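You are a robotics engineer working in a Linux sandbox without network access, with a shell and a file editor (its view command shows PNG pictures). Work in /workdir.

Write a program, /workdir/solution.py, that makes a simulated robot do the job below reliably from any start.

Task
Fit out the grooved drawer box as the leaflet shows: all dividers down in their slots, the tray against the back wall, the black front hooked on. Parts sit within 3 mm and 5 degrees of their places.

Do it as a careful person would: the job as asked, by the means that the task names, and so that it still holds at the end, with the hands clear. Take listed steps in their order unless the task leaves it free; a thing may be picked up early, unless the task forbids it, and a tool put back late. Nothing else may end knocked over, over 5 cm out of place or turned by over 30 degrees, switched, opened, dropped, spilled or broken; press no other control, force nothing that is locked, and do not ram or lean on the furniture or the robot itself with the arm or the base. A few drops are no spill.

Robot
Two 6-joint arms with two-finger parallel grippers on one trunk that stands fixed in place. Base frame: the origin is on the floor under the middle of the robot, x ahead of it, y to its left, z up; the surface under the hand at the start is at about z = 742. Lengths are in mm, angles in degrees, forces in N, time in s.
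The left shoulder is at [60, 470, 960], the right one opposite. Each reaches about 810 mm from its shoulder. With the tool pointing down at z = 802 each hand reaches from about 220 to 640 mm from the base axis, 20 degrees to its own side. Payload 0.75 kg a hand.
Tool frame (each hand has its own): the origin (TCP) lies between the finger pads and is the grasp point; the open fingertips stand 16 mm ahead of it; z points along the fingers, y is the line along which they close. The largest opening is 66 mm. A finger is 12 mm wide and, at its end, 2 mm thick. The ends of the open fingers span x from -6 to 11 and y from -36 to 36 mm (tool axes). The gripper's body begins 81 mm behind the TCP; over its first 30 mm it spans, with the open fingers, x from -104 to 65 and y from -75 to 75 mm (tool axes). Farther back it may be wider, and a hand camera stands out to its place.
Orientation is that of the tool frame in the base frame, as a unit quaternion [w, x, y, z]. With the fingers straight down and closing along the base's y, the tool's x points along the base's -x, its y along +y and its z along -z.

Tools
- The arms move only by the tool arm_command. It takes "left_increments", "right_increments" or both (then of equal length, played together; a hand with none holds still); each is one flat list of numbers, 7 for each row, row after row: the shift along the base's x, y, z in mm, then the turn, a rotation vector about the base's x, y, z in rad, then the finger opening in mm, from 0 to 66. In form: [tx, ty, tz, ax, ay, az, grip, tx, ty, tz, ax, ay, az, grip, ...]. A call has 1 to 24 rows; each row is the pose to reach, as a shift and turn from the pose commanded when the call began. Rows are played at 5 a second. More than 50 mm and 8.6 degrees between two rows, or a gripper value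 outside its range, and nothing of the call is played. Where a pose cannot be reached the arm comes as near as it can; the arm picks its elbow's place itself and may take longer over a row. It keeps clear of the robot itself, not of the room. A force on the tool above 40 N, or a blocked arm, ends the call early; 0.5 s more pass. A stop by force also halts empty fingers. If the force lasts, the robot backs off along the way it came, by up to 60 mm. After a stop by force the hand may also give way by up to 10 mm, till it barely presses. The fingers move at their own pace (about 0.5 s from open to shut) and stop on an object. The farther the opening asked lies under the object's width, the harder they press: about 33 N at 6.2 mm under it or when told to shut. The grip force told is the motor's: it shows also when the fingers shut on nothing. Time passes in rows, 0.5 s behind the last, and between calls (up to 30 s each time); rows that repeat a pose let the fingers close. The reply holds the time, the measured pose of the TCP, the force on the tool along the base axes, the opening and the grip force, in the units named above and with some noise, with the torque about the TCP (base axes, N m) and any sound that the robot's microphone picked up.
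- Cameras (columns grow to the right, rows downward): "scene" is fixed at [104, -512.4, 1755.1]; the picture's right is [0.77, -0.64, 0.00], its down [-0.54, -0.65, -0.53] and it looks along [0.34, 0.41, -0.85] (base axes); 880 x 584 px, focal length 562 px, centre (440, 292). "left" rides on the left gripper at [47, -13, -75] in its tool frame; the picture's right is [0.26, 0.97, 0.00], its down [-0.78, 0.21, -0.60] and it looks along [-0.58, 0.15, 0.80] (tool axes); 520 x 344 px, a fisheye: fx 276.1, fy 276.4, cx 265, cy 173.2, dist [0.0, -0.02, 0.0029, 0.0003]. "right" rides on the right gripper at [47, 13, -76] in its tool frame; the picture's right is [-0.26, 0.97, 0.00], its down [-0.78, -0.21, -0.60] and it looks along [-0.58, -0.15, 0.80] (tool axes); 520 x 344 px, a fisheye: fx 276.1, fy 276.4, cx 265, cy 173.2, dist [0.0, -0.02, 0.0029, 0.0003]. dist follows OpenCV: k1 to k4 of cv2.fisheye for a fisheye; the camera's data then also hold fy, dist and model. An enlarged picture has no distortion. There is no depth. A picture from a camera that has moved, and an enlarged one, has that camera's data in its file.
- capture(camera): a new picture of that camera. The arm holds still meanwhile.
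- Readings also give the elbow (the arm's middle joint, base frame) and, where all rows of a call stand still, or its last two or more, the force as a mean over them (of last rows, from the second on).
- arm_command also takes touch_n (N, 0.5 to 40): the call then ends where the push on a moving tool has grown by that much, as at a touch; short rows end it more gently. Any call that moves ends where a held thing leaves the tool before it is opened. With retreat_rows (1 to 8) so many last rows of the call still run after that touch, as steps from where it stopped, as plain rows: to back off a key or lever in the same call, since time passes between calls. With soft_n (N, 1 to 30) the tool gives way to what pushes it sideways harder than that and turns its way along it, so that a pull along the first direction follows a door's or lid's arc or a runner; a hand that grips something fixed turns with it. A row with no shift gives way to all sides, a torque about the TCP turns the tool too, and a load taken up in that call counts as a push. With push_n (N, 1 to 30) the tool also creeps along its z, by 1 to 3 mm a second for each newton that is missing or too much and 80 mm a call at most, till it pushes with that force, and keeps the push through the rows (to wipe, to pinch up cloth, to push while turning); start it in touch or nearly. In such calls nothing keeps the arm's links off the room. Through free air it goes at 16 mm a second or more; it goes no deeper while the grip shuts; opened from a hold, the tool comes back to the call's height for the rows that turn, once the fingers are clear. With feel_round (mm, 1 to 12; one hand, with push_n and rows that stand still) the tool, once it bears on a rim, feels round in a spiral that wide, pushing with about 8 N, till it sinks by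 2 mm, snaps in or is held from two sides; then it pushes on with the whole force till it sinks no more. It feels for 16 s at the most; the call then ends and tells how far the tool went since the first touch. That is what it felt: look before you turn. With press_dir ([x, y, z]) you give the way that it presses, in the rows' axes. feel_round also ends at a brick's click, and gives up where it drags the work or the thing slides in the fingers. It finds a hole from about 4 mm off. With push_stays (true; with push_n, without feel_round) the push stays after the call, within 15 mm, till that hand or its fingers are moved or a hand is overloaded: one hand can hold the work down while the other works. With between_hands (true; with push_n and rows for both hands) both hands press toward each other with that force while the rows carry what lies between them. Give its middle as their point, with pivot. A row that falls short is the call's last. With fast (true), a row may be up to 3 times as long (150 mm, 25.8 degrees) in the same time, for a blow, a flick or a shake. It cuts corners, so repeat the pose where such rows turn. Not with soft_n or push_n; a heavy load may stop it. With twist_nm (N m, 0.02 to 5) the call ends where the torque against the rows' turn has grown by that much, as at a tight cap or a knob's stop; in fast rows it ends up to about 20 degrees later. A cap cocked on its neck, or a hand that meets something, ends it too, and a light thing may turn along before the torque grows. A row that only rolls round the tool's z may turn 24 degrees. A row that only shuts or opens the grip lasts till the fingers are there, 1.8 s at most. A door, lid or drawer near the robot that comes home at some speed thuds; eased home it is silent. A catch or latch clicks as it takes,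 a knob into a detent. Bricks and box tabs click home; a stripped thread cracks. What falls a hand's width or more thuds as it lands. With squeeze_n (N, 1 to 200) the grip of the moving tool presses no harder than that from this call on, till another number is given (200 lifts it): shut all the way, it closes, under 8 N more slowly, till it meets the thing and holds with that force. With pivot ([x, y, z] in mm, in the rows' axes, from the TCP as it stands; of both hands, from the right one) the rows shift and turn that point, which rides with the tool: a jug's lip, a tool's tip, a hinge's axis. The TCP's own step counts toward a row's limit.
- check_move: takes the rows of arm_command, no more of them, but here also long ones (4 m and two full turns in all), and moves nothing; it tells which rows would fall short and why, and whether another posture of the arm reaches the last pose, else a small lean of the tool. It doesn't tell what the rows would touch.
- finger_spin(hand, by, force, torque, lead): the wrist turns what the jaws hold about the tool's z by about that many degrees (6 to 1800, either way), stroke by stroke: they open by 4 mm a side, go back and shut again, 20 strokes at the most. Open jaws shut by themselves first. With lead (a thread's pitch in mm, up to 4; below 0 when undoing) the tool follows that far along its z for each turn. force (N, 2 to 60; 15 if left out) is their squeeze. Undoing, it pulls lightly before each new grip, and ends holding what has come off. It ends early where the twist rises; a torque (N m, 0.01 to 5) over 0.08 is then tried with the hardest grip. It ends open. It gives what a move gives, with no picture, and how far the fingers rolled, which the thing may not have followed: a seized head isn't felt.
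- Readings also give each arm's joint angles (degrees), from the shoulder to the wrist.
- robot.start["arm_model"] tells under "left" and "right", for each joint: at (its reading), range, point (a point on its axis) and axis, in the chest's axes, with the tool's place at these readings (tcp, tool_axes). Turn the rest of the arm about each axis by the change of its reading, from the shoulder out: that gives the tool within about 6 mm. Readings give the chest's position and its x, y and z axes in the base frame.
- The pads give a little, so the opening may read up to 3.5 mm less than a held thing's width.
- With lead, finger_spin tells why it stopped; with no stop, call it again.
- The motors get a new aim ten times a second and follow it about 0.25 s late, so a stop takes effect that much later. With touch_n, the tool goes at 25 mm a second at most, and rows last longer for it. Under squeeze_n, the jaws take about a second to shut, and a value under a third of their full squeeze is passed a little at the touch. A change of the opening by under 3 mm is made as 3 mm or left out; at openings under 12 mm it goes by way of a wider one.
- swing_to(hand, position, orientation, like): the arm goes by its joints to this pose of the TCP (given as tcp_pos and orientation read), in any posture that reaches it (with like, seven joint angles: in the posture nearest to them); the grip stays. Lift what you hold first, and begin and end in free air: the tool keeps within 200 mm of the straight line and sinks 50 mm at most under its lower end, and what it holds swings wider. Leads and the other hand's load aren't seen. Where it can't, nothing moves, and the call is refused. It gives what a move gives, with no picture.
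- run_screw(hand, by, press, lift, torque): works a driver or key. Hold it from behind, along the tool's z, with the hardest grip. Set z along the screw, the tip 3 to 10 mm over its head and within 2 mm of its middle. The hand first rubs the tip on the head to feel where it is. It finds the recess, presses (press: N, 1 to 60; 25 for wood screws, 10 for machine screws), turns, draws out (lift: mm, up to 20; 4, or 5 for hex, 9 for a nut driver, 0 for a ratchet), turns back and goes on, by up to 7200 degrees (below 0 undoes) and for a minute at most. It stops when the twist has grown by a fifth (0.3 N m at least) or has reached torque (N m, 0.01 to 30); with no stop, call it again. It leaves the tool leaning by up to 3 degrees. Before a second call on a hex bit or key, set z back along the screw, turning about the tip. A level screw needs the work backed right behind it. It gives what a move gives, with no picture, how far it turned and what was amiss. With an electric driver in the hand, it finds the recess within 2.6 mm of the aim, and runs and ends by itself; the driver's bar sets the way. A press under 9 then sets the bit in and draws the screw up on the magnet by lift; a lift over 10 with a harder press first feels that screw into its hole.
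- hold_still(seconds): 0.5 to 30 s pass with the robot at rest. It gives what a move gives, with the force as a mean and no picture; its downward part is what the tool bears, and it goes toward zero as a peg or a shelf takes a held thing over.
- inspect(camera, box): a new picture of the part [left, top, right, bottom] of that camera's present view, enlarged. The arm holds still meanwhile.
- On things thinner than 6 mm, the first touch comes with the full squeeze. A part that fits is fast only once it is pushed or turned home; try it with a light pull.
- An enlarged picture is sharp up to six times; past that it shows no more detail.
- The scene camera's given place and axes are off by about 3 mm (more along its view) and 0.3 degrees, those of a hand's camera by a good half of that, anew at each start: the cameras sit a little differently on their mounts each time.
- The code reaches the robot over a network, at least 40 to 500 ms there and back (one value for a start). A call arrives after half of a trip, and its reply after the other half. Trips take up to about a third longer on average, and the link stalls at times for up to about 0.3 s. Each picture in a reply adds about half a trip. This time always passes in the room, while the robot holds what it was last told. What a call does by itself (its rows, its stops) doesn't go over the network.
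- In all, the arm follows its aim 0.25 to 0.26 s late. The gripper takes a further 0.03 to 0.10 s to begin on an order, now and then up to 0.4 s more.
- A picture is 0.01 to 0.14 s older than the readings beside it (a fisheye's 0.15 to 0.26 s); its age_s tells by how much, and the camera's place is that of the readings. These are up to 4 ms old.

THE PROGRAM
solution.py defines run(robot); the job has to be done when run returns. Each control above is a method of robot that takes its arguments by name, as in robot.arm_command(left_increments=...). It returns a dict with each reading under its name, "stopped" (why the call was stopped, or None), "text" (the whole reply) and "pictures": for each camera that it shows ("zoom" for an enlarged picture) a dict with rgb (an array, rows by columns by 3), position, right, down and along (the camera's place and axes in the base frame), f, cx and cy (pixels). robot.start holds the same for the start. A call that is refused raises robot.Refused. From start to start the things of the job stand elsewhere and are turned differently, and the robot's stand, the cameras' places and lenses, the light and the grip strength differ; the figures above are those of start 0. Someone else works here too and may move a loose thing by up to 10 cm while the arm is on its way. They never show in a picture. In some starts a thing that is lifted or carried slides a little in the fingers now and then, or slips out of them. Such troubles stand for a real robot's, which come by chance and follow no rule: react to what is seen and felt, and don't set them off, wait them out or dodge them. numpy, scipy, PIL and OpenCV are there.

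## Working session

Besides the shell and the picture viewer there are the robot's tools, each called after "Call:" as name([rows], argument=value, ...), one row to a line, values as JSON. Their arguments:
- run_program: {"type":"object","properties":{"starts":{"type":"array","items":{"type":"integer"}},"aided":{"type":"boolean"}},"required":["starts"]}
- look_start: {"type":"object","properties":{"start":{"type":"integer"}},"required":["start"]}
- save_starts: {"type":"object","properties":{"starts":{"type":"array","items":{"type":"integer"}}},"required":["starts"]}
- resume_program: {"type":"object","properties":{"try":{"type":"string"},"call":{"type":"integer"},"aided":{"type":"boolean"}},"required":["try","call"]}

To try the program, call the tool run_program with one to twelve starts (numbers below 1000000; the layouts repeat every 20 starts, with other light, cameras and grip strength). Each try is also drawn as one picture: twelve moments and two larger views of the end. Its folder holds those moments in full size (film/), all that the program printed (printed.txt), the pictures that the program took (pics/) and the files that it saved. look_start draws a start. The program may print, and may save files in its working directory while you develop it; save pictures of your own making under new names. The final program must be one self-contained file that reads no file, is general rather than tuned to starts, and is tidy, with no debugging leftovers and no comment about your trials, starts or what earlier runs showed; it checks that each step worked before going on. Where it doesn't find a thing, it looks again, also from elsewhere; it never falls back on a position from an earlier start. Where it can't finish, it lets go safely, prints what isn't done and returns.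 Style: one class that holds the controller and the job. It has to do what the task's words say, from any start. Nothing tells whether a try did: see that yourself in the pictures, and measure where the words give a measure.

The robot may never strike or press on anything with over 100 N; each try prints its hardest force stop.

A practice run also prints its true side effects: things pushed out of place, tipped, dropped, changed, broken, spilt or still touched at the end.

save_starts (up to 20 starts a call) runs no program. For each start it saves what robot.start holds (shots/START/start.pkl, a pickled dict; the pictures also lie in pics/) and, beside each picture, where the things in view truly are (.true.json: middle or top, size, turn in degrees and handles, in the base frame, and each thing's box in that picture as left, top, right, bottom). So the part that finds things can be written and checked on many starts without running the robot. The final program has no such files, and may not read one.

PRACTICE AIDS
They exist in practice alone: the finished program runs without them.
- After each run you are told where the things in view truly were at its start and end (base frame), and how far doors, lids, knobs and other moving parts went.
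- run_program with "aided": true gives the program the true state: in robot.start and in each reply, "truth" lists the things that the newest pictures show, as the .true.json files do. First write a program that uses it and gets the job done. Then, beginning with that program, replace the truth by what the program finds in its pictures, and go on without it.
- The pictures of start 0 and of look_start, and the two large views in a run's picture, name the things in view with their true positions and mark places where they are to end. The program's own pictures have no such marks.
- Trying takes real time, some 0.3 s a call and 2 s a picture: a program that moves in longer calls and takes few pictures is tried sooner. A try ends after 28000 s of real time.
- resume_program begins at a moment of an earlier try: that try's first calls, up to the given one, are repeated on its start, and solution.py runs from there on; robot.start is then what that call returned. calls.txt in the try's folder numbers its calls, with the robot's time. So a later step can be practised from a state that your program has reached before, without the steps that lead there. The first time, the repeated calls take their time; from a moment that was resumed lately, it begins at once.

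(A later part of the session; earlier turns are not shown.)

```bash
cd /workdir; ls -R runs/002_start2 | head -60; head -c 1500 runs/002_start2/printed.txt; cat runs/002_start2/calls.txt
```

```text
runs/002_start2:
calls.txt
film
film.png
pics
printed.txt
solution.py

runs/002_start2/film:
00_0s.png
01_0s.png
02_0s.png
03_0s.png
04_0s.png
05_0s.png
06_1s.png
07_1s.png
08_1s.png
09_1s.png
10_1s.png
11_1s.png

runs/002_start2/pics:
000_left.json
000_left.png
000_right.json
000_right.png
000_scene.json
000_scene.png
001_zoom.json
001_zoom.png
002_zoom.json
002_zoom.png
003_zoom.json
003_zoom.png
004_zoom.json
004_zoom.png
005_zoom.json
005_zoom.png
006_zoom.json
006_zoom.png
007_zoom.json
007_zoom.png
008_zoom.json
008_zoom.png
009_zoom.json
009_zoom.png
010_zoom.json
010_zoom.png
['Refused', 'start']
dict_keys(['stopped', 'text', 'clock', 'left_tcp_pos', 'left_orientation', 'left_ft_force', 'left_ft_torque', 'left_opening', 'left_grip_force', 'left_joint angles', 'left_elbow', 'right_tcp_pos', 'right_orientation', 'right_ft_force', 'right_ft_torque', 'right_opening', 'right_grip_force', 'right_joint angles', 'right_elbow', 'chest position', 'chest axes', 'truth', 'pictures', 'arm_model'])
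2.09 times; it has an f, cx and cy of its own {'zoom': {'position': array([ 187. , -937.7, 1460.8]), 'right': array([ 0.8857, -0.4642,  0.    ]), 'down': array([-0.27  , -0.5152, -0.8134]), 'along': array([ 0.3776,  0.7205, -0.5817]), 'f': 1416.2, 'cx': 64.6, 'cy': 421.3, 'age_s': 0.133, 'rgb': (584, 880, 3)}}
4.17 times; it has an f, cx and cy of its own {'zoom': {'position': array([ 187. , -937.7, 1460.8]), 'right': array([ 0.8857, -0.4642,  0.    ]), 'down': array([-0.27  , -0.5152, -0.8134]), 'along': array([ 0.3776,  0.7205, -0.5817]), 'f': 2832.4, 'cx': -123.1, 'cy': 800.9, 'age_s': 0.13, 'rgb': (584, 880, 3)}}
4.17 times; it has an f, cx and cy of its own {'zoom': {'position': array([ 187. , -937.7, 1460.8]), 'right': array([ 0.8857, -0.4642,  0.    ]), 'down': array([-0.27  , -0.5152, -0.8134]), 'along': array([ 0.3776,  0.7205, -0.5817]), 'f': 2832.4, 'cx': -477.7, 'cy': 634.1, 'age_s': 0.127, 'rgb': (584, 880, 3)}}
5.84 times; it has an f, cx and cy of its own {'zoom': {'position': array([ 187. , -937.7, 1460.8]), 'right': array([ 0.8857, -0.4642,  0.    ])1 0.1 s inspect
2 0.2 s inspect
3 0.3 s inspect
4 0.5 s inspect
5 0.6 s inspect
6 0.7 s inspect
7 0.8 s inspect
8 1.0 s inspect
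9 1.1 s inspect
10 1.2 s inspect
```

View /workdir/runs/002_start2/pics/002_zoom.png

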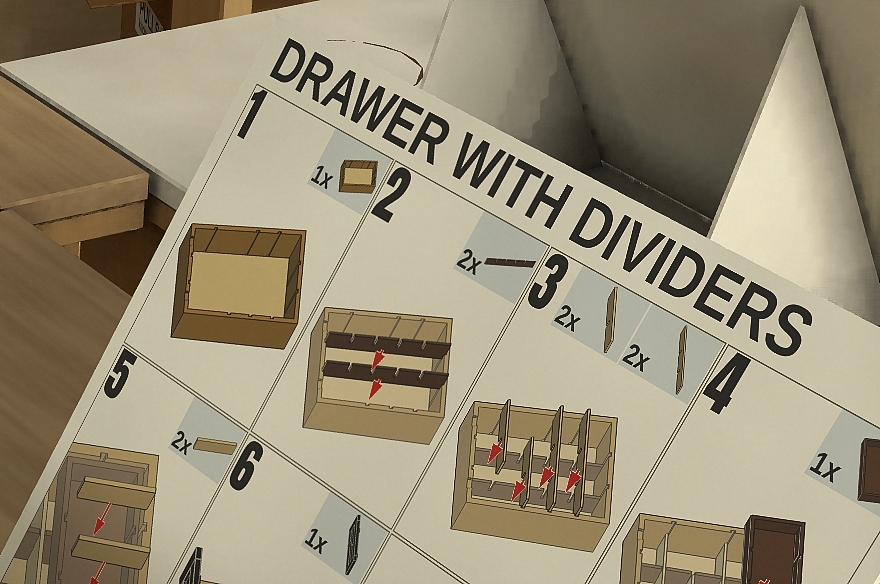

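View /workdir/runs/002_start2/pics/003_zoom.png

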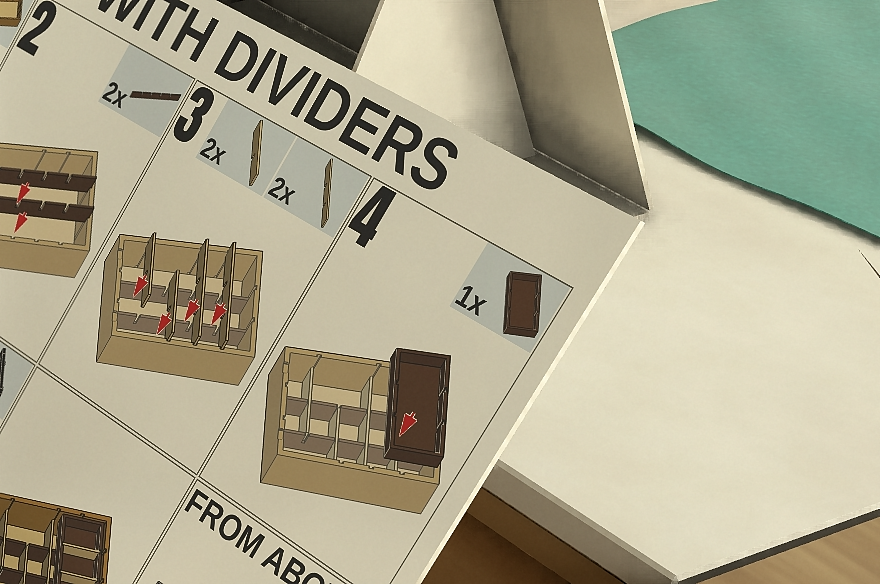

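View /workdir/runs/002_start2/pics/004_zoom.png

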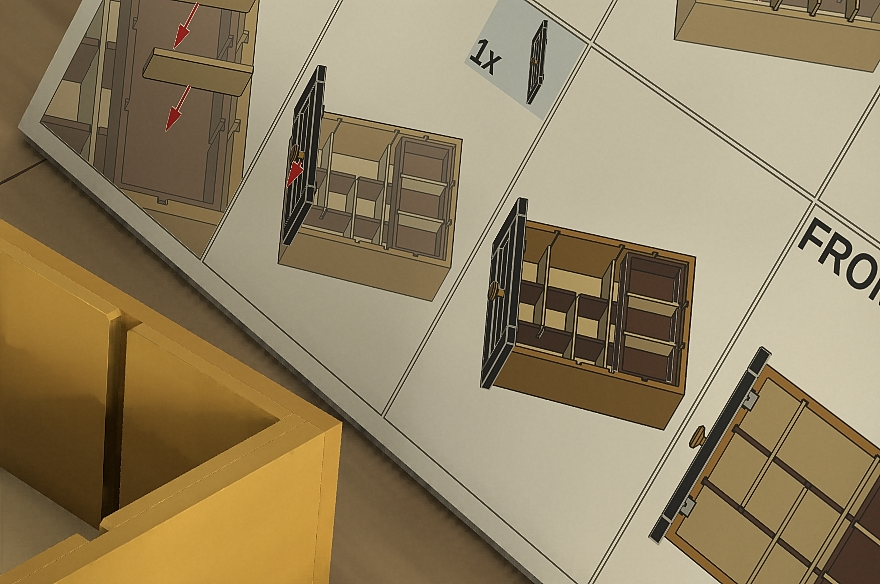

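View /workdir/runs/002_start2/pics/005_zoom.png

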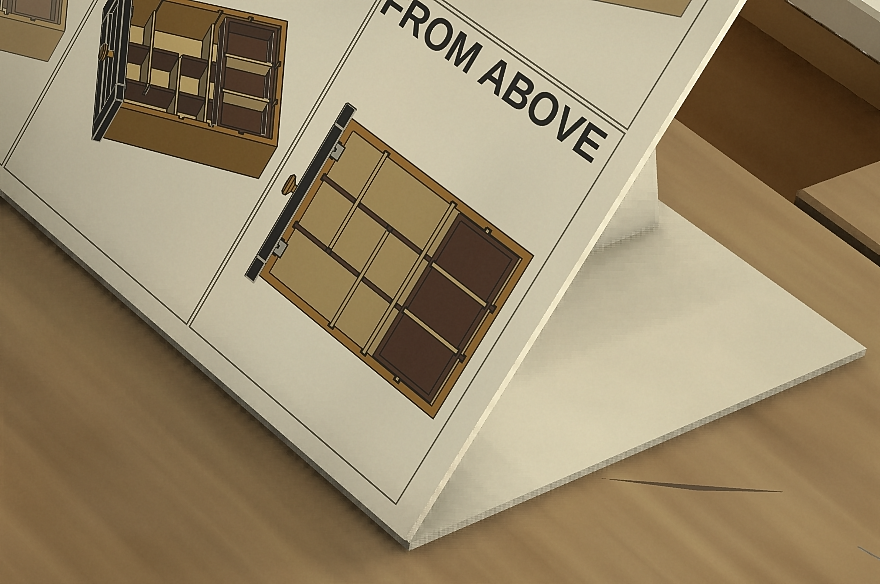

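View /workdir/runs/002_start2/pics/006_zoom.png

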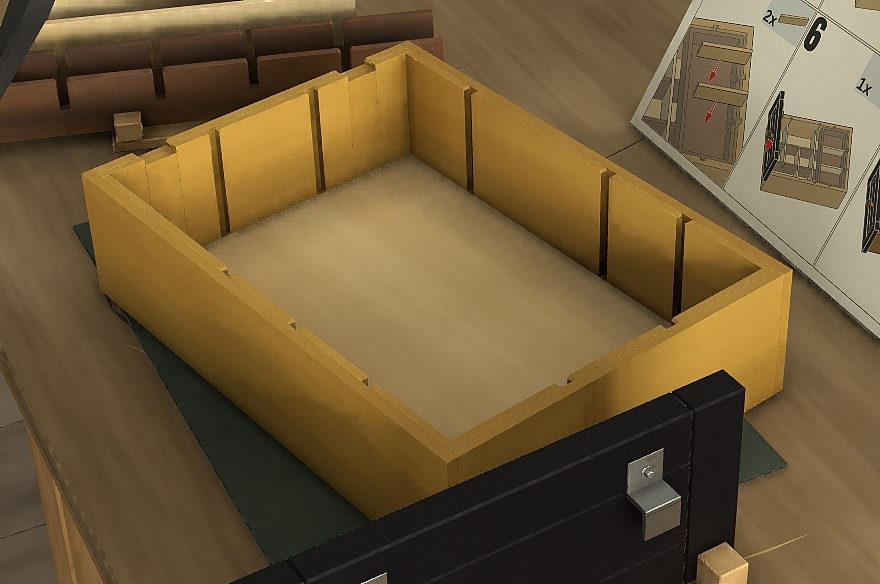

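View /workdir/runs/002_start2/pics/007_zoom.png

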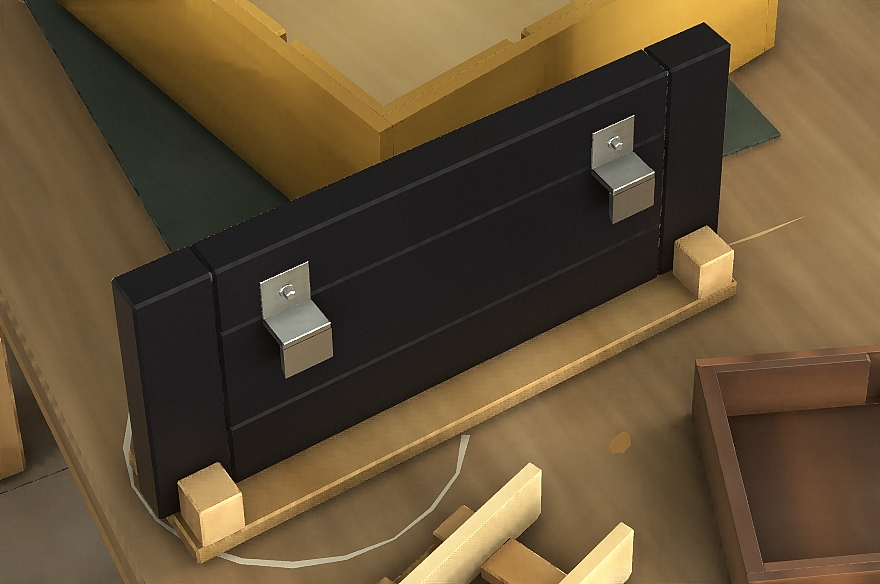

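View /workdir/runs/002_start2/pics/008_zoom.png

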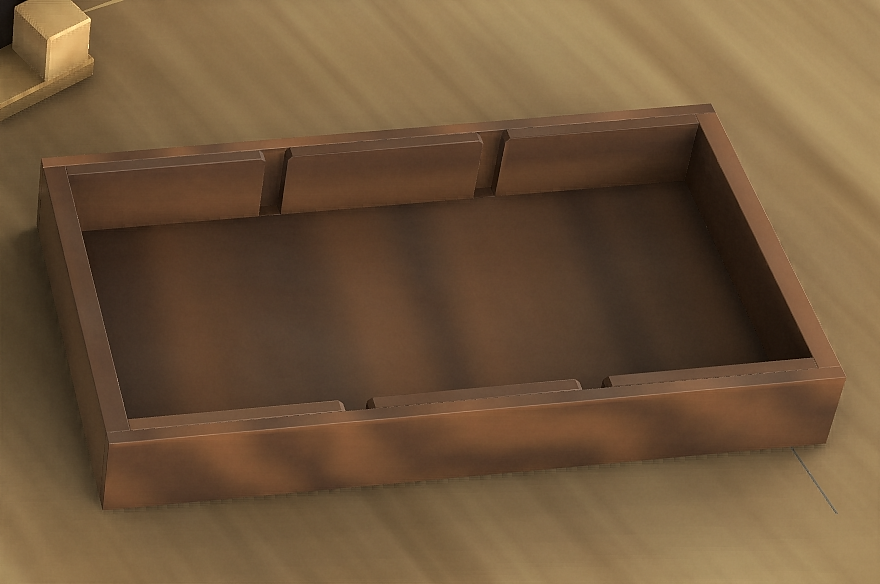

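View /workdir/runs/002_start2/pics/009_zoom.png

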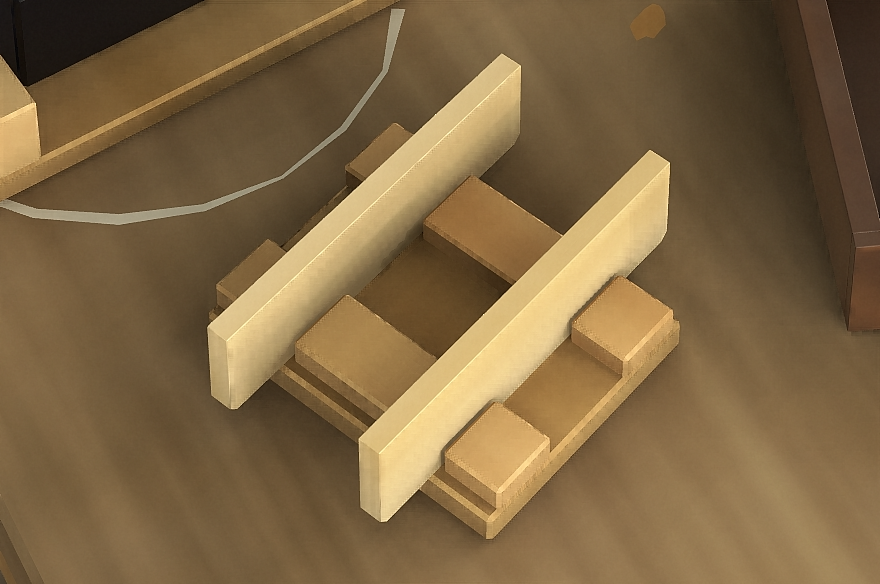

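View /workdir/runs/002_start2/pics/010_zoom.png

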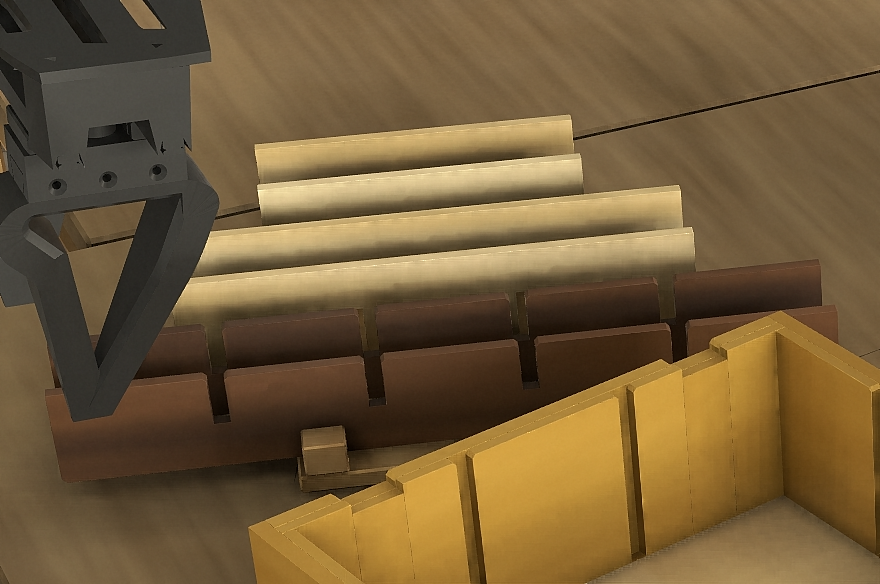

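```bash
cd /workdir; cat > solution.py <<'EOF'
import numpy as np, pickle, os, sys, time
def run(robot):
    print(os.getcwd(), sys.version, os.cpu_count(), os.path.exists('/workdir/work'))
    print(robot.start['truth'] if 'truth' in robot.start else None)
    t=time.time()
    r=robot.arm_command(left_increments=[0,20,0,0,0,0,66, 0,40,0,0,0,0,66])
    print(time.time()-t, r['text'], r.keys(), r['pictures'].keys()); t=time.time()
    r=robot.capture(camera='left')
    print(time.time()-t, r['text'], r.keys(), r['pictures'].keys()); t=time.time()
    r=robot.inspect(camera='left',box=[0,0,520,344])
    print(time.time()-t, r['text'], r.keys(), {c:{k:(v if k!='rgb' else v.shape) for k,v in q.items()} for c,q in r['pictures'].items()}); t=time.time()
    r=robot.inspect(camera='left',box=[160,100,360,232])
    print(time.time()-t, r['text'], r.keys(), {c:{k:(v if k!='rgb' else v.shape) for k,v in q.items()} for c,q in r['pictures'].items()}); t=time.time()
    r=robot.inspect(camera='left',box=[0,0,130,86])
    print(time.time()-t, r['text'], r.keys(), {c:{k:(v if k!='rgb' else v.shape) for k,v in q.items()} for c,q in r['pictures'].items()}); t=time.time()
    r=robot.check_move(left_increments=[100,0,0,0,0,0,66, 300,-200,-100,0,0,0,66])
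    print(time.time()-t, r); t=time.time()
    r=robot.hold_still(seconds=1)
    print(time.time()-t, r['text']); t=time.time()
    r=robot.swing_to(hand='left',position=[400,400,1000],orientation=[0,0,1,0])
    print(time.time()-t, r['text']); t=time.time()
    r=robot.arm_command(left_increments=[0,0,0,0,0,0,6]*5)
    print(time.time()-t, r['text']); t=time.time()
    r=robot.capture(camera='left')
    r=robot.inspect(camera='scene',box=[200,50,400,250])
EOF
```

```text
(no output)
```

Call:
run_program(starts=[2])

```text
start 2: the program ran to its end; ended at 7 s after 11 calls; force stops 0; side effects: none; picture: runs/003_start2/film.png
truly, at the start (base frame, mm): grooved drawer box middle [559.0, -80.0, 784.0], turned -76.0 degrees; long divider middle [527.0, 211.0, 769.0], turned -15.0 degrees; cross divider middle [549.0, 292.0, 769.0], turned -15.0 degrees; short divider middle [571.0, 373.0, 769.0], turned -15.0 degrees; long divider middle [538.0, 252.0, 769.0], turned -15.0 degrees; cross divider middle [560.0, 333.0, 769.0], turned -15.0 degrees; short divider middle [582.0, 414.0, 769.0], turned -15.0 degrees; top tray middle [640.0, -491.0, 755.0], turned -112.0 degrees; tray divider middle [429.0, -440.0, 761.0], turned 22.0 degrees; tray divider middle [445.0, -481.0, 761.0], turned 22.0 degrees; hook-on drawer front middle [479.0, -335.0, 805.0], turned -84.0 degrees; front holder middle [479.0, -336.0, 754.0], turned -84.0 degrees; divider holder middle [554.0, 312.0, 751.0], turned -105.0 degrees; small holder middle [437.0, -460.0, 747.0], turned -68.0 degrees
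truly, at the end (base frame, mm): grooved drawer box middle [559.0, -80.0, 784.0], turned -76.0 degrees; long divider middle [527.0, 211.0, 769.0], turned -15.0 degrees; cross divider middle [549.0, 292.0, 769.0], turned -15.0 degrees; short divider middle [571.0, 373.0, 769.0], turned -15.0 degrees; long divider middle [538.0, 252.0, 769.0], turned -15.0 degrees; cross divider middle [560.0, 333.0, 769.0], turned -15.0 degrees; short divider middle [582.0, 414.0, 769.0], turned -15.0 degrees; top tray middle [640.0, -491.0, 755.0], turned -112.0 degrees; tray divider middle [429.0, -440.0, 761.0], turned 22.0 degrees; tray divider middle [445.0, -481.0, 761.0], turned 22.0 degrees; hook-on drawer front middle [479.0, -335.0, 805.0], turned -84.0 degrees; divider holder middle [554.0, 312.0, 751.0], turned -105.0 degrees; front holder middle [479.0, -336.0, 754.0], turned -84.0 degrees; small holder middle [437.0, -460.0, 747.0], turned -68.0 degrees
l short': 'row 2 (row 2: the arm is stretched; short by 197.0 mm and 0.0 degrees; no clear posture reaches the last pose from here)', 'pictures': {}}
0.525627851486206 clock: 3.1
left_tcp_pos: [322.2, 180.7, 1008.1]
left_orientation: [-0.009, 0.001, 1.0, 0.01]
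left_ft_force: [7.7, -9.1, 1.0]
left_mean force: [7.88, -8.97, 2.25]
left_ft_torque: [0.2, 0.11, 0.01]
left_opening: 66.0
left_grip_force: 0.0
left_joint angles: [47.8, 7.6, 0.0, 90.4, 0.0, 83.5, 47.7]
left_elbow: [126.0, 397.0, 1249.2]
right_tcp_pos: [316.0, -157.6, 1046.9]
right_orientation: [-0.004, -0.002, 1.0, -0.006]
right_ft_force: [-2.5, -3.2, -2.1]
right_mean force: [-2.31, -2.96, -2.12]
right_ft_torque: [0.1, -0.19, -0.01]
right_opening: 66.0
right_grip_force: 0.0
right_joint angles: [50.7, 9.2, 0.0, 80.8, 0.0, 90.9, 50.4]
right_elbow: [128.0, -387.1, 1246.9]
chest position: [0.1, -0.1, 960.1]
chest axes: [[1.0, 0.0, 0.0], [0.0, 1.0, 0.0], [0.0, 0.0, 1.0]]
0.5910491943359375 clock: 4.6
left_tcp_pos: [400.5, 400.0, 991.8]
left_orientation: [-0.012, -0.001, 1.0, 0.002]
left_ft_force: [11.0, -1.0, 1.0]
left_ft_torque: [0.1, 0.23, 0.03]
left_opening: 66.0
left_grip_force: 0.0
left_joint angles: [11.6, 0.2, 0.0, 103.0, 0.1, 78.3, 11.6]
left_elbow: [119.0, 457.9, 1260.2]
right_tcp_pos: [316.0, -157.6, 1047.0]
right_orientation: [-0.004, -0.002, 1.0, -0.006]
right_ft_force: [-1.5, -2.2, -2.4]
right_ft_torque: [0.12, -0.2, 0.0]
right_opening: 66.0
right_grip_force: 0.0
right_joint angles: [50.7, 9.2, 0.0, 80.7, 0.0, 90.9, 50.4]
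right_elbow: [128.0, -387.1, 1246.9]
chest position: [0.1, -0.1, 960.1]
chest axes: [[1.0, 0.0, 0.0], [0.0, 1.0, 0.0], [0.0, 0.0, 1.0]]
0.6700692176818848 clock: 6.6
left_tcp_pos: [399.9, 400.3, 991.2]
left_orientation: [-0.012, -0.001, 1.0, 0.002]
left_ft_force: [9.7, -1.3, 1.1]
left_mean force: [10.6, -2.18, 1.75]
left_ft_torque: [0.03, 0.24, 0.0]
left_opening: 6.8
left_grip_force: 0.0
left_joint angles: [11.6, 0.1, 0.0, 103.2, 0.1, 78.2, 11.6]
left_elbow: [119.0, 457.9, 1260.2]
right_tcp_pos: [316.1, -157.6, 1047.0]
right_orientation: [-0.004, -0.002, 1.0, -0.005]
right_ft_force: [-1.5, -2.0, -1.7]
right_mean force: [-2.07, -2.33, -1.64]
right_ft_torque: [0.05, -0.13, -0.02]
right_opening: 66.0
right_grip_force: 0.1
right_joint angles: [50.7, 9.2, 0.0, 80.7, 0.0, 90.9, 50.4]
right_elbow: [128.0, -387.1, 1246.9]
left joints allow a turn about the tool's z of: [180.0, -160.0]
chest position: [0.1, -0.1, 960.1]
chest axes: [[1.0, 0.0, 0.0], [0.0, 1.0, 0.0], [0.0, 0.0, 1.0]]
```

```bash
cd /workdir; cat runs/003_start2/printed.txt; cat runs/003_start2/calls.txt; ls runs/003_start2/pics
```

```text
/workdir/runs/003_start2 3.13.15 (main, Aug  5 2026, 12:25:43) [GCC 15.3.0] 2 True
None
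0.39472484588623047 clock: 1.0
left_tcp_pos: [322.6, 180.3, 1008.4]
left_orientation: [-0.009, 0.001, 1.0, 0.01]
left_ft_force: [7.9, -10.2, 2.2]
left_ft_torque: [0.2, 0.17, -0.02]
left_opening: 66.0
left_grip_force: 0.0
left_joint angles: [47.8, 7.7, 0.0, 90.2, 0.0, 83.6, 47.7]
left_elbow: [127.0, 396.8, 1248.8]
right_tcp_pos: [316.0, -157.7, 1046.8]
right_orientation: [-0.004, -0.002, 1.0, -0.006]
right_ft_force: [-3.1, -3.5, -3.0]
right_ft_torque: [0.15, -0.21, -0.03]
right_opening: 66.0
right_grip_force: 0.1
right_joint angles: [50.7, 9.2, 0.0, 80.8, 0.0, 90.9, 50.4]
right_elbow: [128.0, -387.1, 1246.9]
left joints allow a turn about the tool's z of: [220.0, -120.0]
chest position: [0.1, -0.1, 960.1]
chest axes: [[1.0, 0.0, 0.0], [0.0, 1.0, 0.0], [0.0, 0.0, 1.0]] dict_keys(['stopped', 'text', 'clock', 'left_tcp_pos', 'left_orientation', 'left_ft_force', 'left_ft_torque', 'left_opening', 'left_grip_force', 'left_joint angles', 'left_elbow', 'right_tcp_pos', 'right_orientation', 'right_ft_force', 'right_ft_torque', 'right_opening', 'right_grip_force', 'right_joint angles', 'right_elbow', "left joints allow a turn about the tool's z of", 'chest position', 'chest axes', 'pictures']) dict_keys([])
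0.5695610046386719 taken dict_keys(['stopped', 'text', 'taken', 'pictures']) dict_keys(['left'])
0.5570123195648193 0.44 times; it has an f, cx and cy of its own dict_keys(['stopped', 'text', '0.44 times; it has an f, cx and cy of its own', 'pictures']) {'zoom': {'position': array([ 276. ,  166.8, 1084.5]), 'right': array([-0.2543,  0.9668,  0.023 ]), 'down': array([0.7855, 0.1925, 0.5882]), 'along': array([ 0.5642,  0.1676, -0.8084]), 'f': 121.2, 'cx': 259.8, 'cy': 259.8, 'age_s': 0.21, 'rgb': (520, 520, 3)}}
0.5391299724578857 2.42 times; it has an f, cx and cy of its own dict_keys(['stopped', 'text', '2.42 times; it has an f, cx and cy of its own', 'pictures']) {'zoom': {'position': array([ 276. ,  166.8, 1084.5]), 'right': array([-0.2543,  0.9668,  0.023 ]), 'down': array([0.7855, 0.1925, 0.5882]), 'along': array([ 0.5642,  0.1676, -0.8084]), 'f': 668.1, 'cx': 274.2, 'cy': 279.3, 'age_s': 0.207, 'rgb': (520, 520, 3)}}
0.5094757080078125 1.05 times; it has an f, cx and cy of its own dict_keys(['stopped', 'text', '1.05 times; it has an f, cx and cy of its own', 'pictures']) {'zoom': {'position': array([ 276. ,  166.8, 1084.5]), 'right': array([-0.2543,  0.9668,  0.023 ]), 'down': array([0.7855, 0.1925, 0.5882]), 'along': array([ 0.5642,  0.1676, -0.8084]), 'f': 291.0, 'cx': 623.8, 'cy': 623.8, 'age_s': 0.194, 'rgb': (520, 520, 3)}}
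0.10374259948730469 {'stopped': None, 'text': 'left hand would fall short: row 2 (row 2: the arm is stretched; short by 197.0 mm and 0.0 degrees; no clear posture reaches the last pose from here)', 'left hand would fall short': 'row 2 (row 2: the arm is stretched; short by 197.0 mm and 0.0 degrees; no clear posture reaches the last pose from here)', 'pictures': {}}
0.525627851486206 clock: 3.1
left_tcp_pos: [322.2, 180.7, 1008.1]
left_orientation: [-0.009, 0.001, 1.0, 0.01]
left_ft_force: [7.7, -9.1, 1.0]
left_mean force: [7.88, -8.97, 2.25]
left_ft_torque: [0.2, 0.11, 0.01]
left_opening: 66.0
left_grip_force: 0.0
left_joint angles: [47.8, 7.6, 0.0, 90.4, 0.0, 83.5, 47.7]
left_elbow: [126.0, 397.0, 1249.2]
right_tcp_pos: [316.0, -157.6, 1046.9]
right_orientation: [-0.004, -0.002, 1.0, -0.006]
right_ft_force: [-2.5, -3.2, -2.1]
right_mean force: [-2.31, -2.96, -2.12]
right_ft_torque: [0.1, -0.19, -0.01]
right_opening: 66.0
right_grip_force: 0.0
right_joint angles: [50.7, 9.2, 0.0, 80.8, 0.0, 90.9, 50.4]
right_elbow: [128.0, -387.1, 1246.9]
chest position: [0.1, -0.1, 960.1]
chest axes: [[1.0, 0.0, 0.0], [0.0, 1.0, 0.0], [0.0, 0.0, 1.0]]
0.5910491943359375 clock: 4.6
left_tcp_pos: [400.5, 400.0, 991.8]
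left_orientation: [-0.012, -0.001, 1.0, 0.002]
left_ft_force: [11.0, -1.0, 1.0]
left_ft_torque: [0.1, 0.23, 0.03]
left_opening: 66.0
left_grip_force: 0.0
left_joint angles: [11.6, 0.2, 0.0, 103.0, 0.1, 78.3, 11.6]
left_elbow: [119.0, 457.9, 1260.2]
right_tcp_pos: [316.0, -157.6, 1047.0]
right_orientation: [-0.004, -0.002, 1.0, -0.006]
right_ft_force: [-1.5, -2.2, -2.4]
right_ft_torque: [0.12, -0.2, 0.0]
right_opening: 66.0
right_grip_force: 0.0
right_joint angles: [50.7, 9.2, 0.0, 80.7, 0.0, 90.9, 50.4]
right_elbow: [128.0, -387.1, 1246.9]
chest position: [0.1, -0.1, 960.1]
chest axes: [[1.0, 0.0, 0.0], [0.0, 1.0, 0.0], [0.0, 0.0, 1.0]]
0.6700692176818848 clock: 6.6
left_tcp_pos: [399.9, 400.3, 991.2]
left_orientation: [-0.012, -0.001, 1.0, 0.002]
left_ft_force: [9.7, -1.3, 1.1]
left_mean force: [10.6, -2.18, 1.75]
left_ft_torque: [0.03, 0.24, 0.0]
left_opening: 6.8
left_grip_force: 0.0
left_joint angles: [11.6, 0.1, 0.0, 103.2, 0.1, 78.2, 11.6]
left_elbow: [119.0, 457.9, 1260.2]
right_tcp_pos: [316.1, -157.6, 1047.0]
right_orientation: [-0.004, -0.002, 1.0, -0.005]
right_ft_force: [-1.5, -2.0, -1.7]
right_mean force: [-2.07, -2.33, -1.64]
right_ft_torque: [0.05, -0.13, -0.02]
right_opening: 66.0
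right_grip_force: 0.1
right_joint angles: [50.7, 9.2, 0.0, 80.7, 0.0, 90.9, 50.4]
right_elbow: [128.0, -387.1, 1246.9]
left joints allow a turn about the tool's z of: [180.0, -160.0]
chest position: [0.1, -0.1, 960.1]
chest axes: [[1.0, 0.0, 0.0], [0.0, 1.0, 0.0], [0.0, 0.0, 1.0]]
1 1.0 s arm_command
2 1.1 s capture
3 1.2 s inspect
4 1.3 s inspect
5 1.4 s inspect
6 1.6 s check_move
7 3.1 s hold_still
8 4.6 s swing_to
9 6.6 s arm_command
10 6.7 s capture
11 6.8 s inspect
000_left.json
000_left.png
000_right.json
000_right.png
000_scene.json
000_scene.png
002_left.json
002_left.png
003_zoom.json
003_zoom.png
004_zoom.json
004_zoom.png
005_zoom.json
005_zoom.png
011_left.json
011_left.png
012_zoom.json
012_zoom.png
```

```bash
cd /workdir; cat > work/mont.py <<'EOF'
import sys
from PIL import Image
def mont(files,out,cols=2,scale=1.0):
    ims=[Image.open(f).convert('RGB') if isinstance(f,str) else Image.fromarray(f) for f in files]
    w=max(i.width for i in ims);h=max(i.height for i in ims)
    rows=(len(ims)+cols-1)//cols
    m=Image.new('RGB',(w*cols,h*rows))
    for k,i in enumerate(ims): m.paste(i,((k%cols)*w,(k//cols)*h))
    if scale!=1: m=m.resize((int(m.width*scale),int(m.height*scale)),Image.LANCZOS)
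    m.save(out)
if __name__=='__main__':
    mont(sys.argv[3:],'/workdir/work/v.png',int(sys.argv[1]),float(sys.argv[2]))
EOF
cd runs/003_start2/pics; python3 /workdir/work/mont.py 3 1 002_left.png 003_zoom.png 004_zoom.png 005_zoom.png 011_left.png 000_right.png
```

```text
(no output)
```

View /workdir/work/v.png

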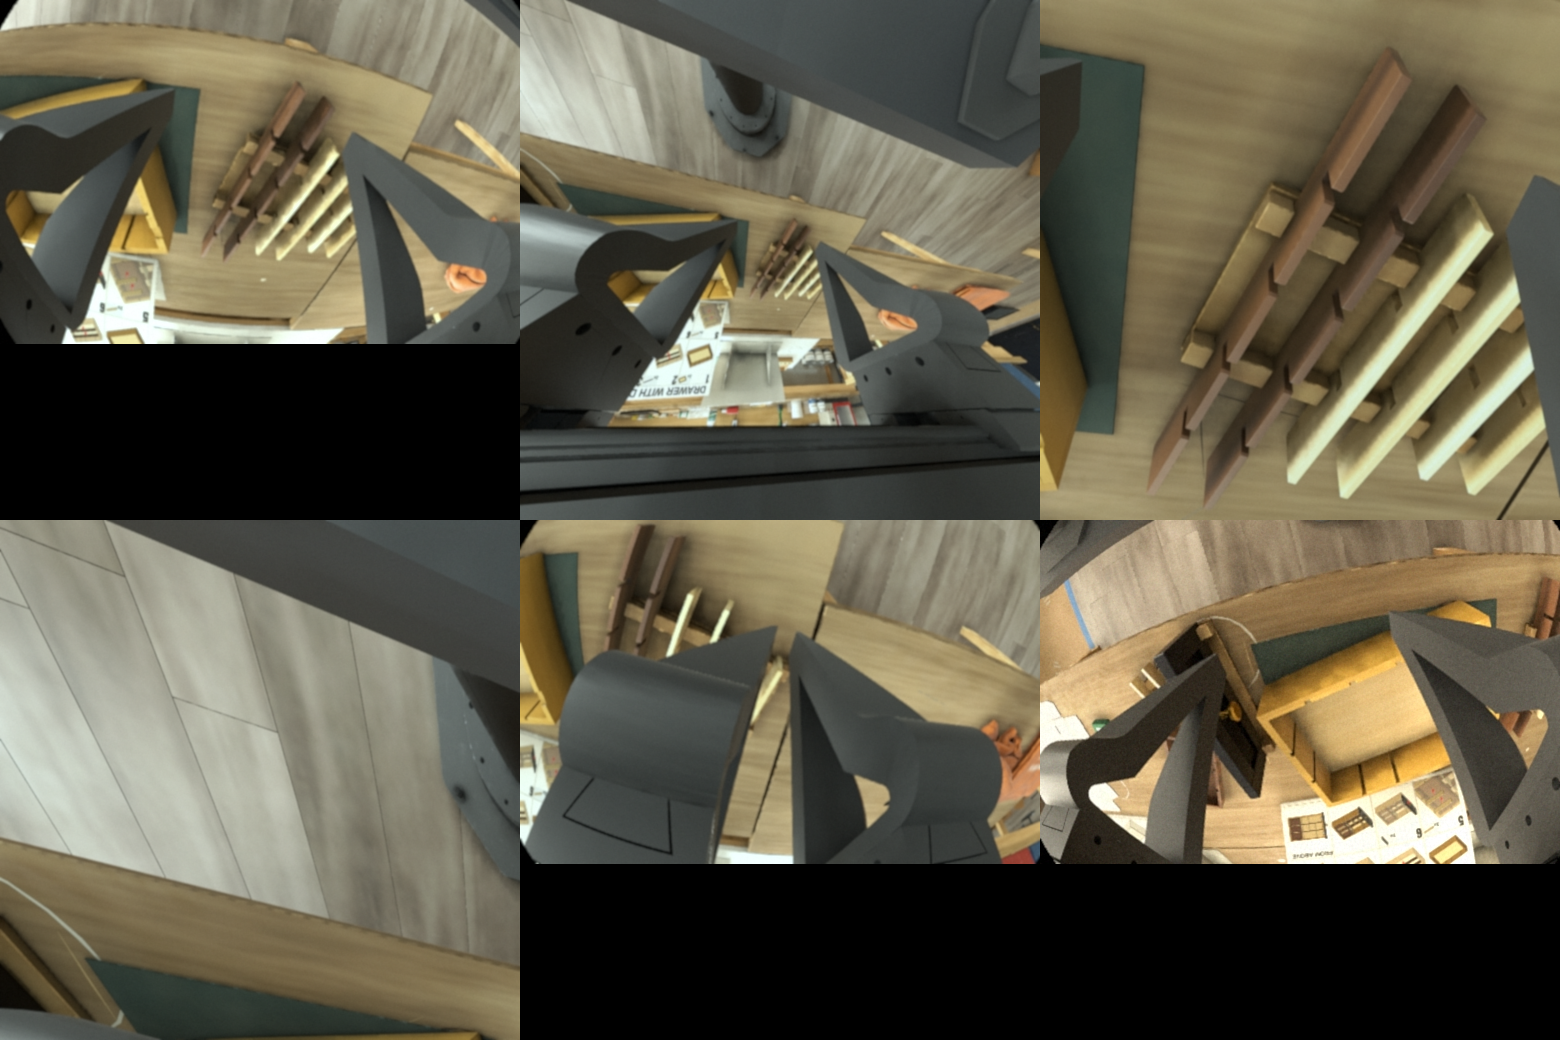

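```bash
cd /workdir; cat > work/kin.py <<'EOF'
import numpy as np
from scipy.spatial.transform import Rotation as Rot
def rv(v): return Rot.from_rotvec(v).as_matrix()
def logr(R): return Rot.from_matrix(R).as_rotvec()
def rx(a): c,s=np.cos(a),np.sin(a); return np.array([[1,0,0],[0,c,-s],[0,s,c]])
def ry(a): c,s=np.cos(a),np.sin(a); return np.array([[c,0,s],[0,1,0],[-s,0,c]])
def rz(a): c,s=np.cos(a),np.sin(a); return np.array([[c,-s,0],[s,c,0],[0,0,1]])
def T(R=None,p=(0,0,0)):
    M=np.eye(4)
    if R is not None: M[:3,:3]=R
    M[:3,3]=p; return M
def inv(M): return T(M[:3,:3].T,-M[:3,:3].T@M[:3,3])
def quat(R): q=Rot.from_matrix(R).as_quat(); return [float(q[3]),float(q[0]),float(q[1]),float(q[2])]
def reading(r,h):
    q=r[h+'_orientation']; return T(Rot.from_quat([q[1],q[2],q[3],q[0]]).as_matrix(),r[h+'_tcp_pos'])
DOWN=np.diag([-1.,1,-1])
SH={'left':np.array([60,470,960.]),'right':np.array([60,-470,960.])}
L1=np.hypot(300,59.55); A1=np.arctan2(59.55,300); L2=300.; L3=199.8
def frames(h,q):
    R1=rz(q[0]); R2=R1@ry(q[1]); e=SH[h]+R2@np.array([59.55,0,300]); R3=R2@ry(q[2]); w=e+R3[:,2]*L2
    R4=R3@rz(q[3]); R5=R4@ry(q[4]); R6=R5@rz(q[5])
    ax=np.array([R1[:,2],R2[:,1],R3[:,1],R4[:,2],R5[:,1],R6[:,2]]); pt=np.array([SH[h],SH[h],e,w,w,w])
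    return T(R6,w+R6[:,2]*L3),ax,pt
def fk(h,q): return frames(h,q)[0]
def jac(h,q):
    M,ax,pt=frames(h,q); return np.vstack([np.cross(ax,M[:3,3]-pt).T,ax.T])
def ik(h,M):
    w=M[:3,3]-M[:3,2]*L3-SH[h]; d=np.linalg.norm(w)
    if d>L1+L2-1e-6: return None
    a=np.arctan2(w[1],w[0]); el=np.arctan2(np.hypot(w[0],w[1]),w[2])
    b=np.arccos((L1**2+d*d-L2**2)/(2*L1*d)); g=np.pi-np.arccos((L1**2+L2**2-d*d)/(2*L1*L2))
    q1=el-b-A1; q2=g+A1
    W=(rz(a)@ry(q1+q2)).T@M[:3,:3]
    return np.array([a,q1,q2,np.arctan2(W[1,2],W[0,2]),np.arccos(np.clip(W[2,2],-1,1)),np.arctan2(W[2,1],-W[2,0])])
if __name__=='__main__':
    import pickle
    for s in (0,1,15):
        d=pickle.load(open(f'/workdir/shots/{s}/start.pkl','rb'))
        for h in SH: print(np.degrees(ik(h,reading(d,h))).round(2),d['arm_model'][h]['at'])
EOF
python3 work/kin.py
cat > solution.py <<'EOF'
import numpy as np, pickle, sys
sys.path.insert(0,'/workdir/work')
from kin import *
def run(robot):
    log=[]
    rng=np.random.default_rng(0)
    h='left'
    robot.swing_to(hand='right',position=[250,-600,1100],orientation=[0,0,1,0])
    for P,R in (([450,300,900],DOWN),([450,40,920],ry(-0.3)@DOWN),([480,-30,920],rz(-0.9)@ry(-0.5)@DOWN)):
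        cmd=T(R,P)
        r=robot.swing_to(hand=h,position=P,orientation=quat(R)); r.pop('pictures'); log.append((cmd.copy(),r,'swing'))
        def go(new,tag,rows=1):
            nonlocal cmd
            inc=list(new[:3,3]-cmd[:3,3])+list(logr(new[:3,:3]@cmd[:3,:3].T))+[66]
            r=robot.arm_command(left_increments=[float(x) for x in inc]*rows); r.pop('pictures')
            cmd=new; log.append((cmd.copy(),r,tag))
        go(cmd,'still',3)
        q0=ik(h,cmd)
        for k in list(range(1,5))+list(range(3,-5,-1))+list(range(-3,1)):
            go(fk(h,q0+np.radians(0.3*k)*np.array([1,0.7,-1,1,1,1])),'ramp')
        for k in range(10):
            go(fk(h,q0+np.radians(rng.normal(size=6)*1.0)),'rand')
            if k%3==0: go(cmd,'still',3)
    pickle.dump(log,open('log.pkl','wb'))
EOF
```

```text
[-5.987e+01  9.570e+00  7.570e+01  1.000e-02  9.566e+01 -5.964e+01] [59.84, 9.58, 0.0, 75.69, 0.06, 95.68, 59.62]
[53.84 24.87 71.52 -0.2  84.46 53.64] [53.82, 24.97, 0.0, 71.34, -0.1, 84.66, 53.59]
[-2.498e+01  1.094e+01  8.267e+01  3.000e-02  8.742e+01 -2.487e+01] [25.01, 10.95, 0.01, 82.67, -0.01, 87.4, 24.87]
[ 6.2190e+01  2.7360e+01  5.2810e+01 -3.0000e-02  1.0085e+02  6.1840e+01] [62.18, 27.33, 0.0, 52.92, 0.03, 100.8, 61.9]
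[ 3.804e+01  1.970e+00  9.396e+01 -4.000e-02  8.570e+01  3.782e+01] [-38.03, 1.95, 0.0, 94.0, 0.01, 85.67, -37.88]
[3.012e+01 1.290e+01 8.079e+01 5.000e-02 8.707e+01 2.989e+01] [30.13, 12.99, 0.0, 80.73, 0.0, 87.16, 29.91]
```

Call:
run_program(starts=[2])

```text
start 2: the program ran to its end; ended at 88 s after 97 calls; force stops 0; side effects: none; picture: runs/004_start2/film.png
truly, at the start (base frame, mm): grooved drawer box middle [559.0, -80.0, 784.0], turned -76.0 degrees; long divider middle [527.0, 211.0, 769.0], turned -15.0 degrees; cross divider middle [549.0, 292.0, 769.0], turned -15.0 degrees; short divider middle [571.0, 373.0, 769.0], turned -15.0 degrees; long divider middle [538.0, 252.0, 769.0], turned -15.0 degrees; cross divider middle [560.0, 333.0, 769.0], turned -15.0 degrees; short divider middle [582.0, 414.0, 769.0], turned -15.0 degrees; top tray middle [640.0, -491.0, 755.0], turned -112.0 degrees; tray divider middle [429.0, -440.0, 761.0], turned 22.0 degrees; tray divider middle [445.0, -481.0, 761.0], turned 22.0 degrees; hook-on drawer front middle [479.0, -335.0, 805.0], turned -84.0 degrees; front holder middle [479.0, -336.0, 754.0], turned -84.0 degrees; divider holder middle [554.0, 312.0, 751.0], turned -105.0 degrees; small holder middle [437.0, -460.0, 747.0], turned -68.0 degrees
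truly, at the end (base frame, mm): grooved drawer box middle [559.0, -80.0, 784.0], turned -76.0 degrees; long divider middle [527.0, 211.0, 769.0], turned -15.0 degrees; cross divider middle [549.0, 292.0, 769.0], turned -15.0 degrees; short divider middle [571.0, 373.0, 769.0], turned -15.0 degrees; long divider middle [538.0, 252.0, 769.0], turned -15.0 degrees; cross divider middle [560.0, 333.0, 769.0], turned -15.0 degrees; short divider middle [582.0, 414.0, 769.0], turned -15.0 degrees; top tray middle [640.0, -491.0, 755.0], turned -112.0 degrees; tray divider middle [429.0, -440.0, 761.0], turned 22.0 degrees; tray divider middle [445.0, -481.0, 761.0], turned 22.0 degrees; hook-on drawer front middle [479.0, -335.0, 805.0], turned -84.0 degrees; front holder middle [479.0, -336.0, 754.0], turned -84.0 degrees; divider holder middle [554.0, 312.0, 751.0], turned -105.0 degrees; drawer leaflet middle [886.0, -133.0, 873.0], turned -88.0 degrees; small holder middle [437.0, -460.0, 747.0], turned -68.0 degrees; spare hinge pack middle [520.0, -685.0, 750.0], turned -10.0 degrees
```

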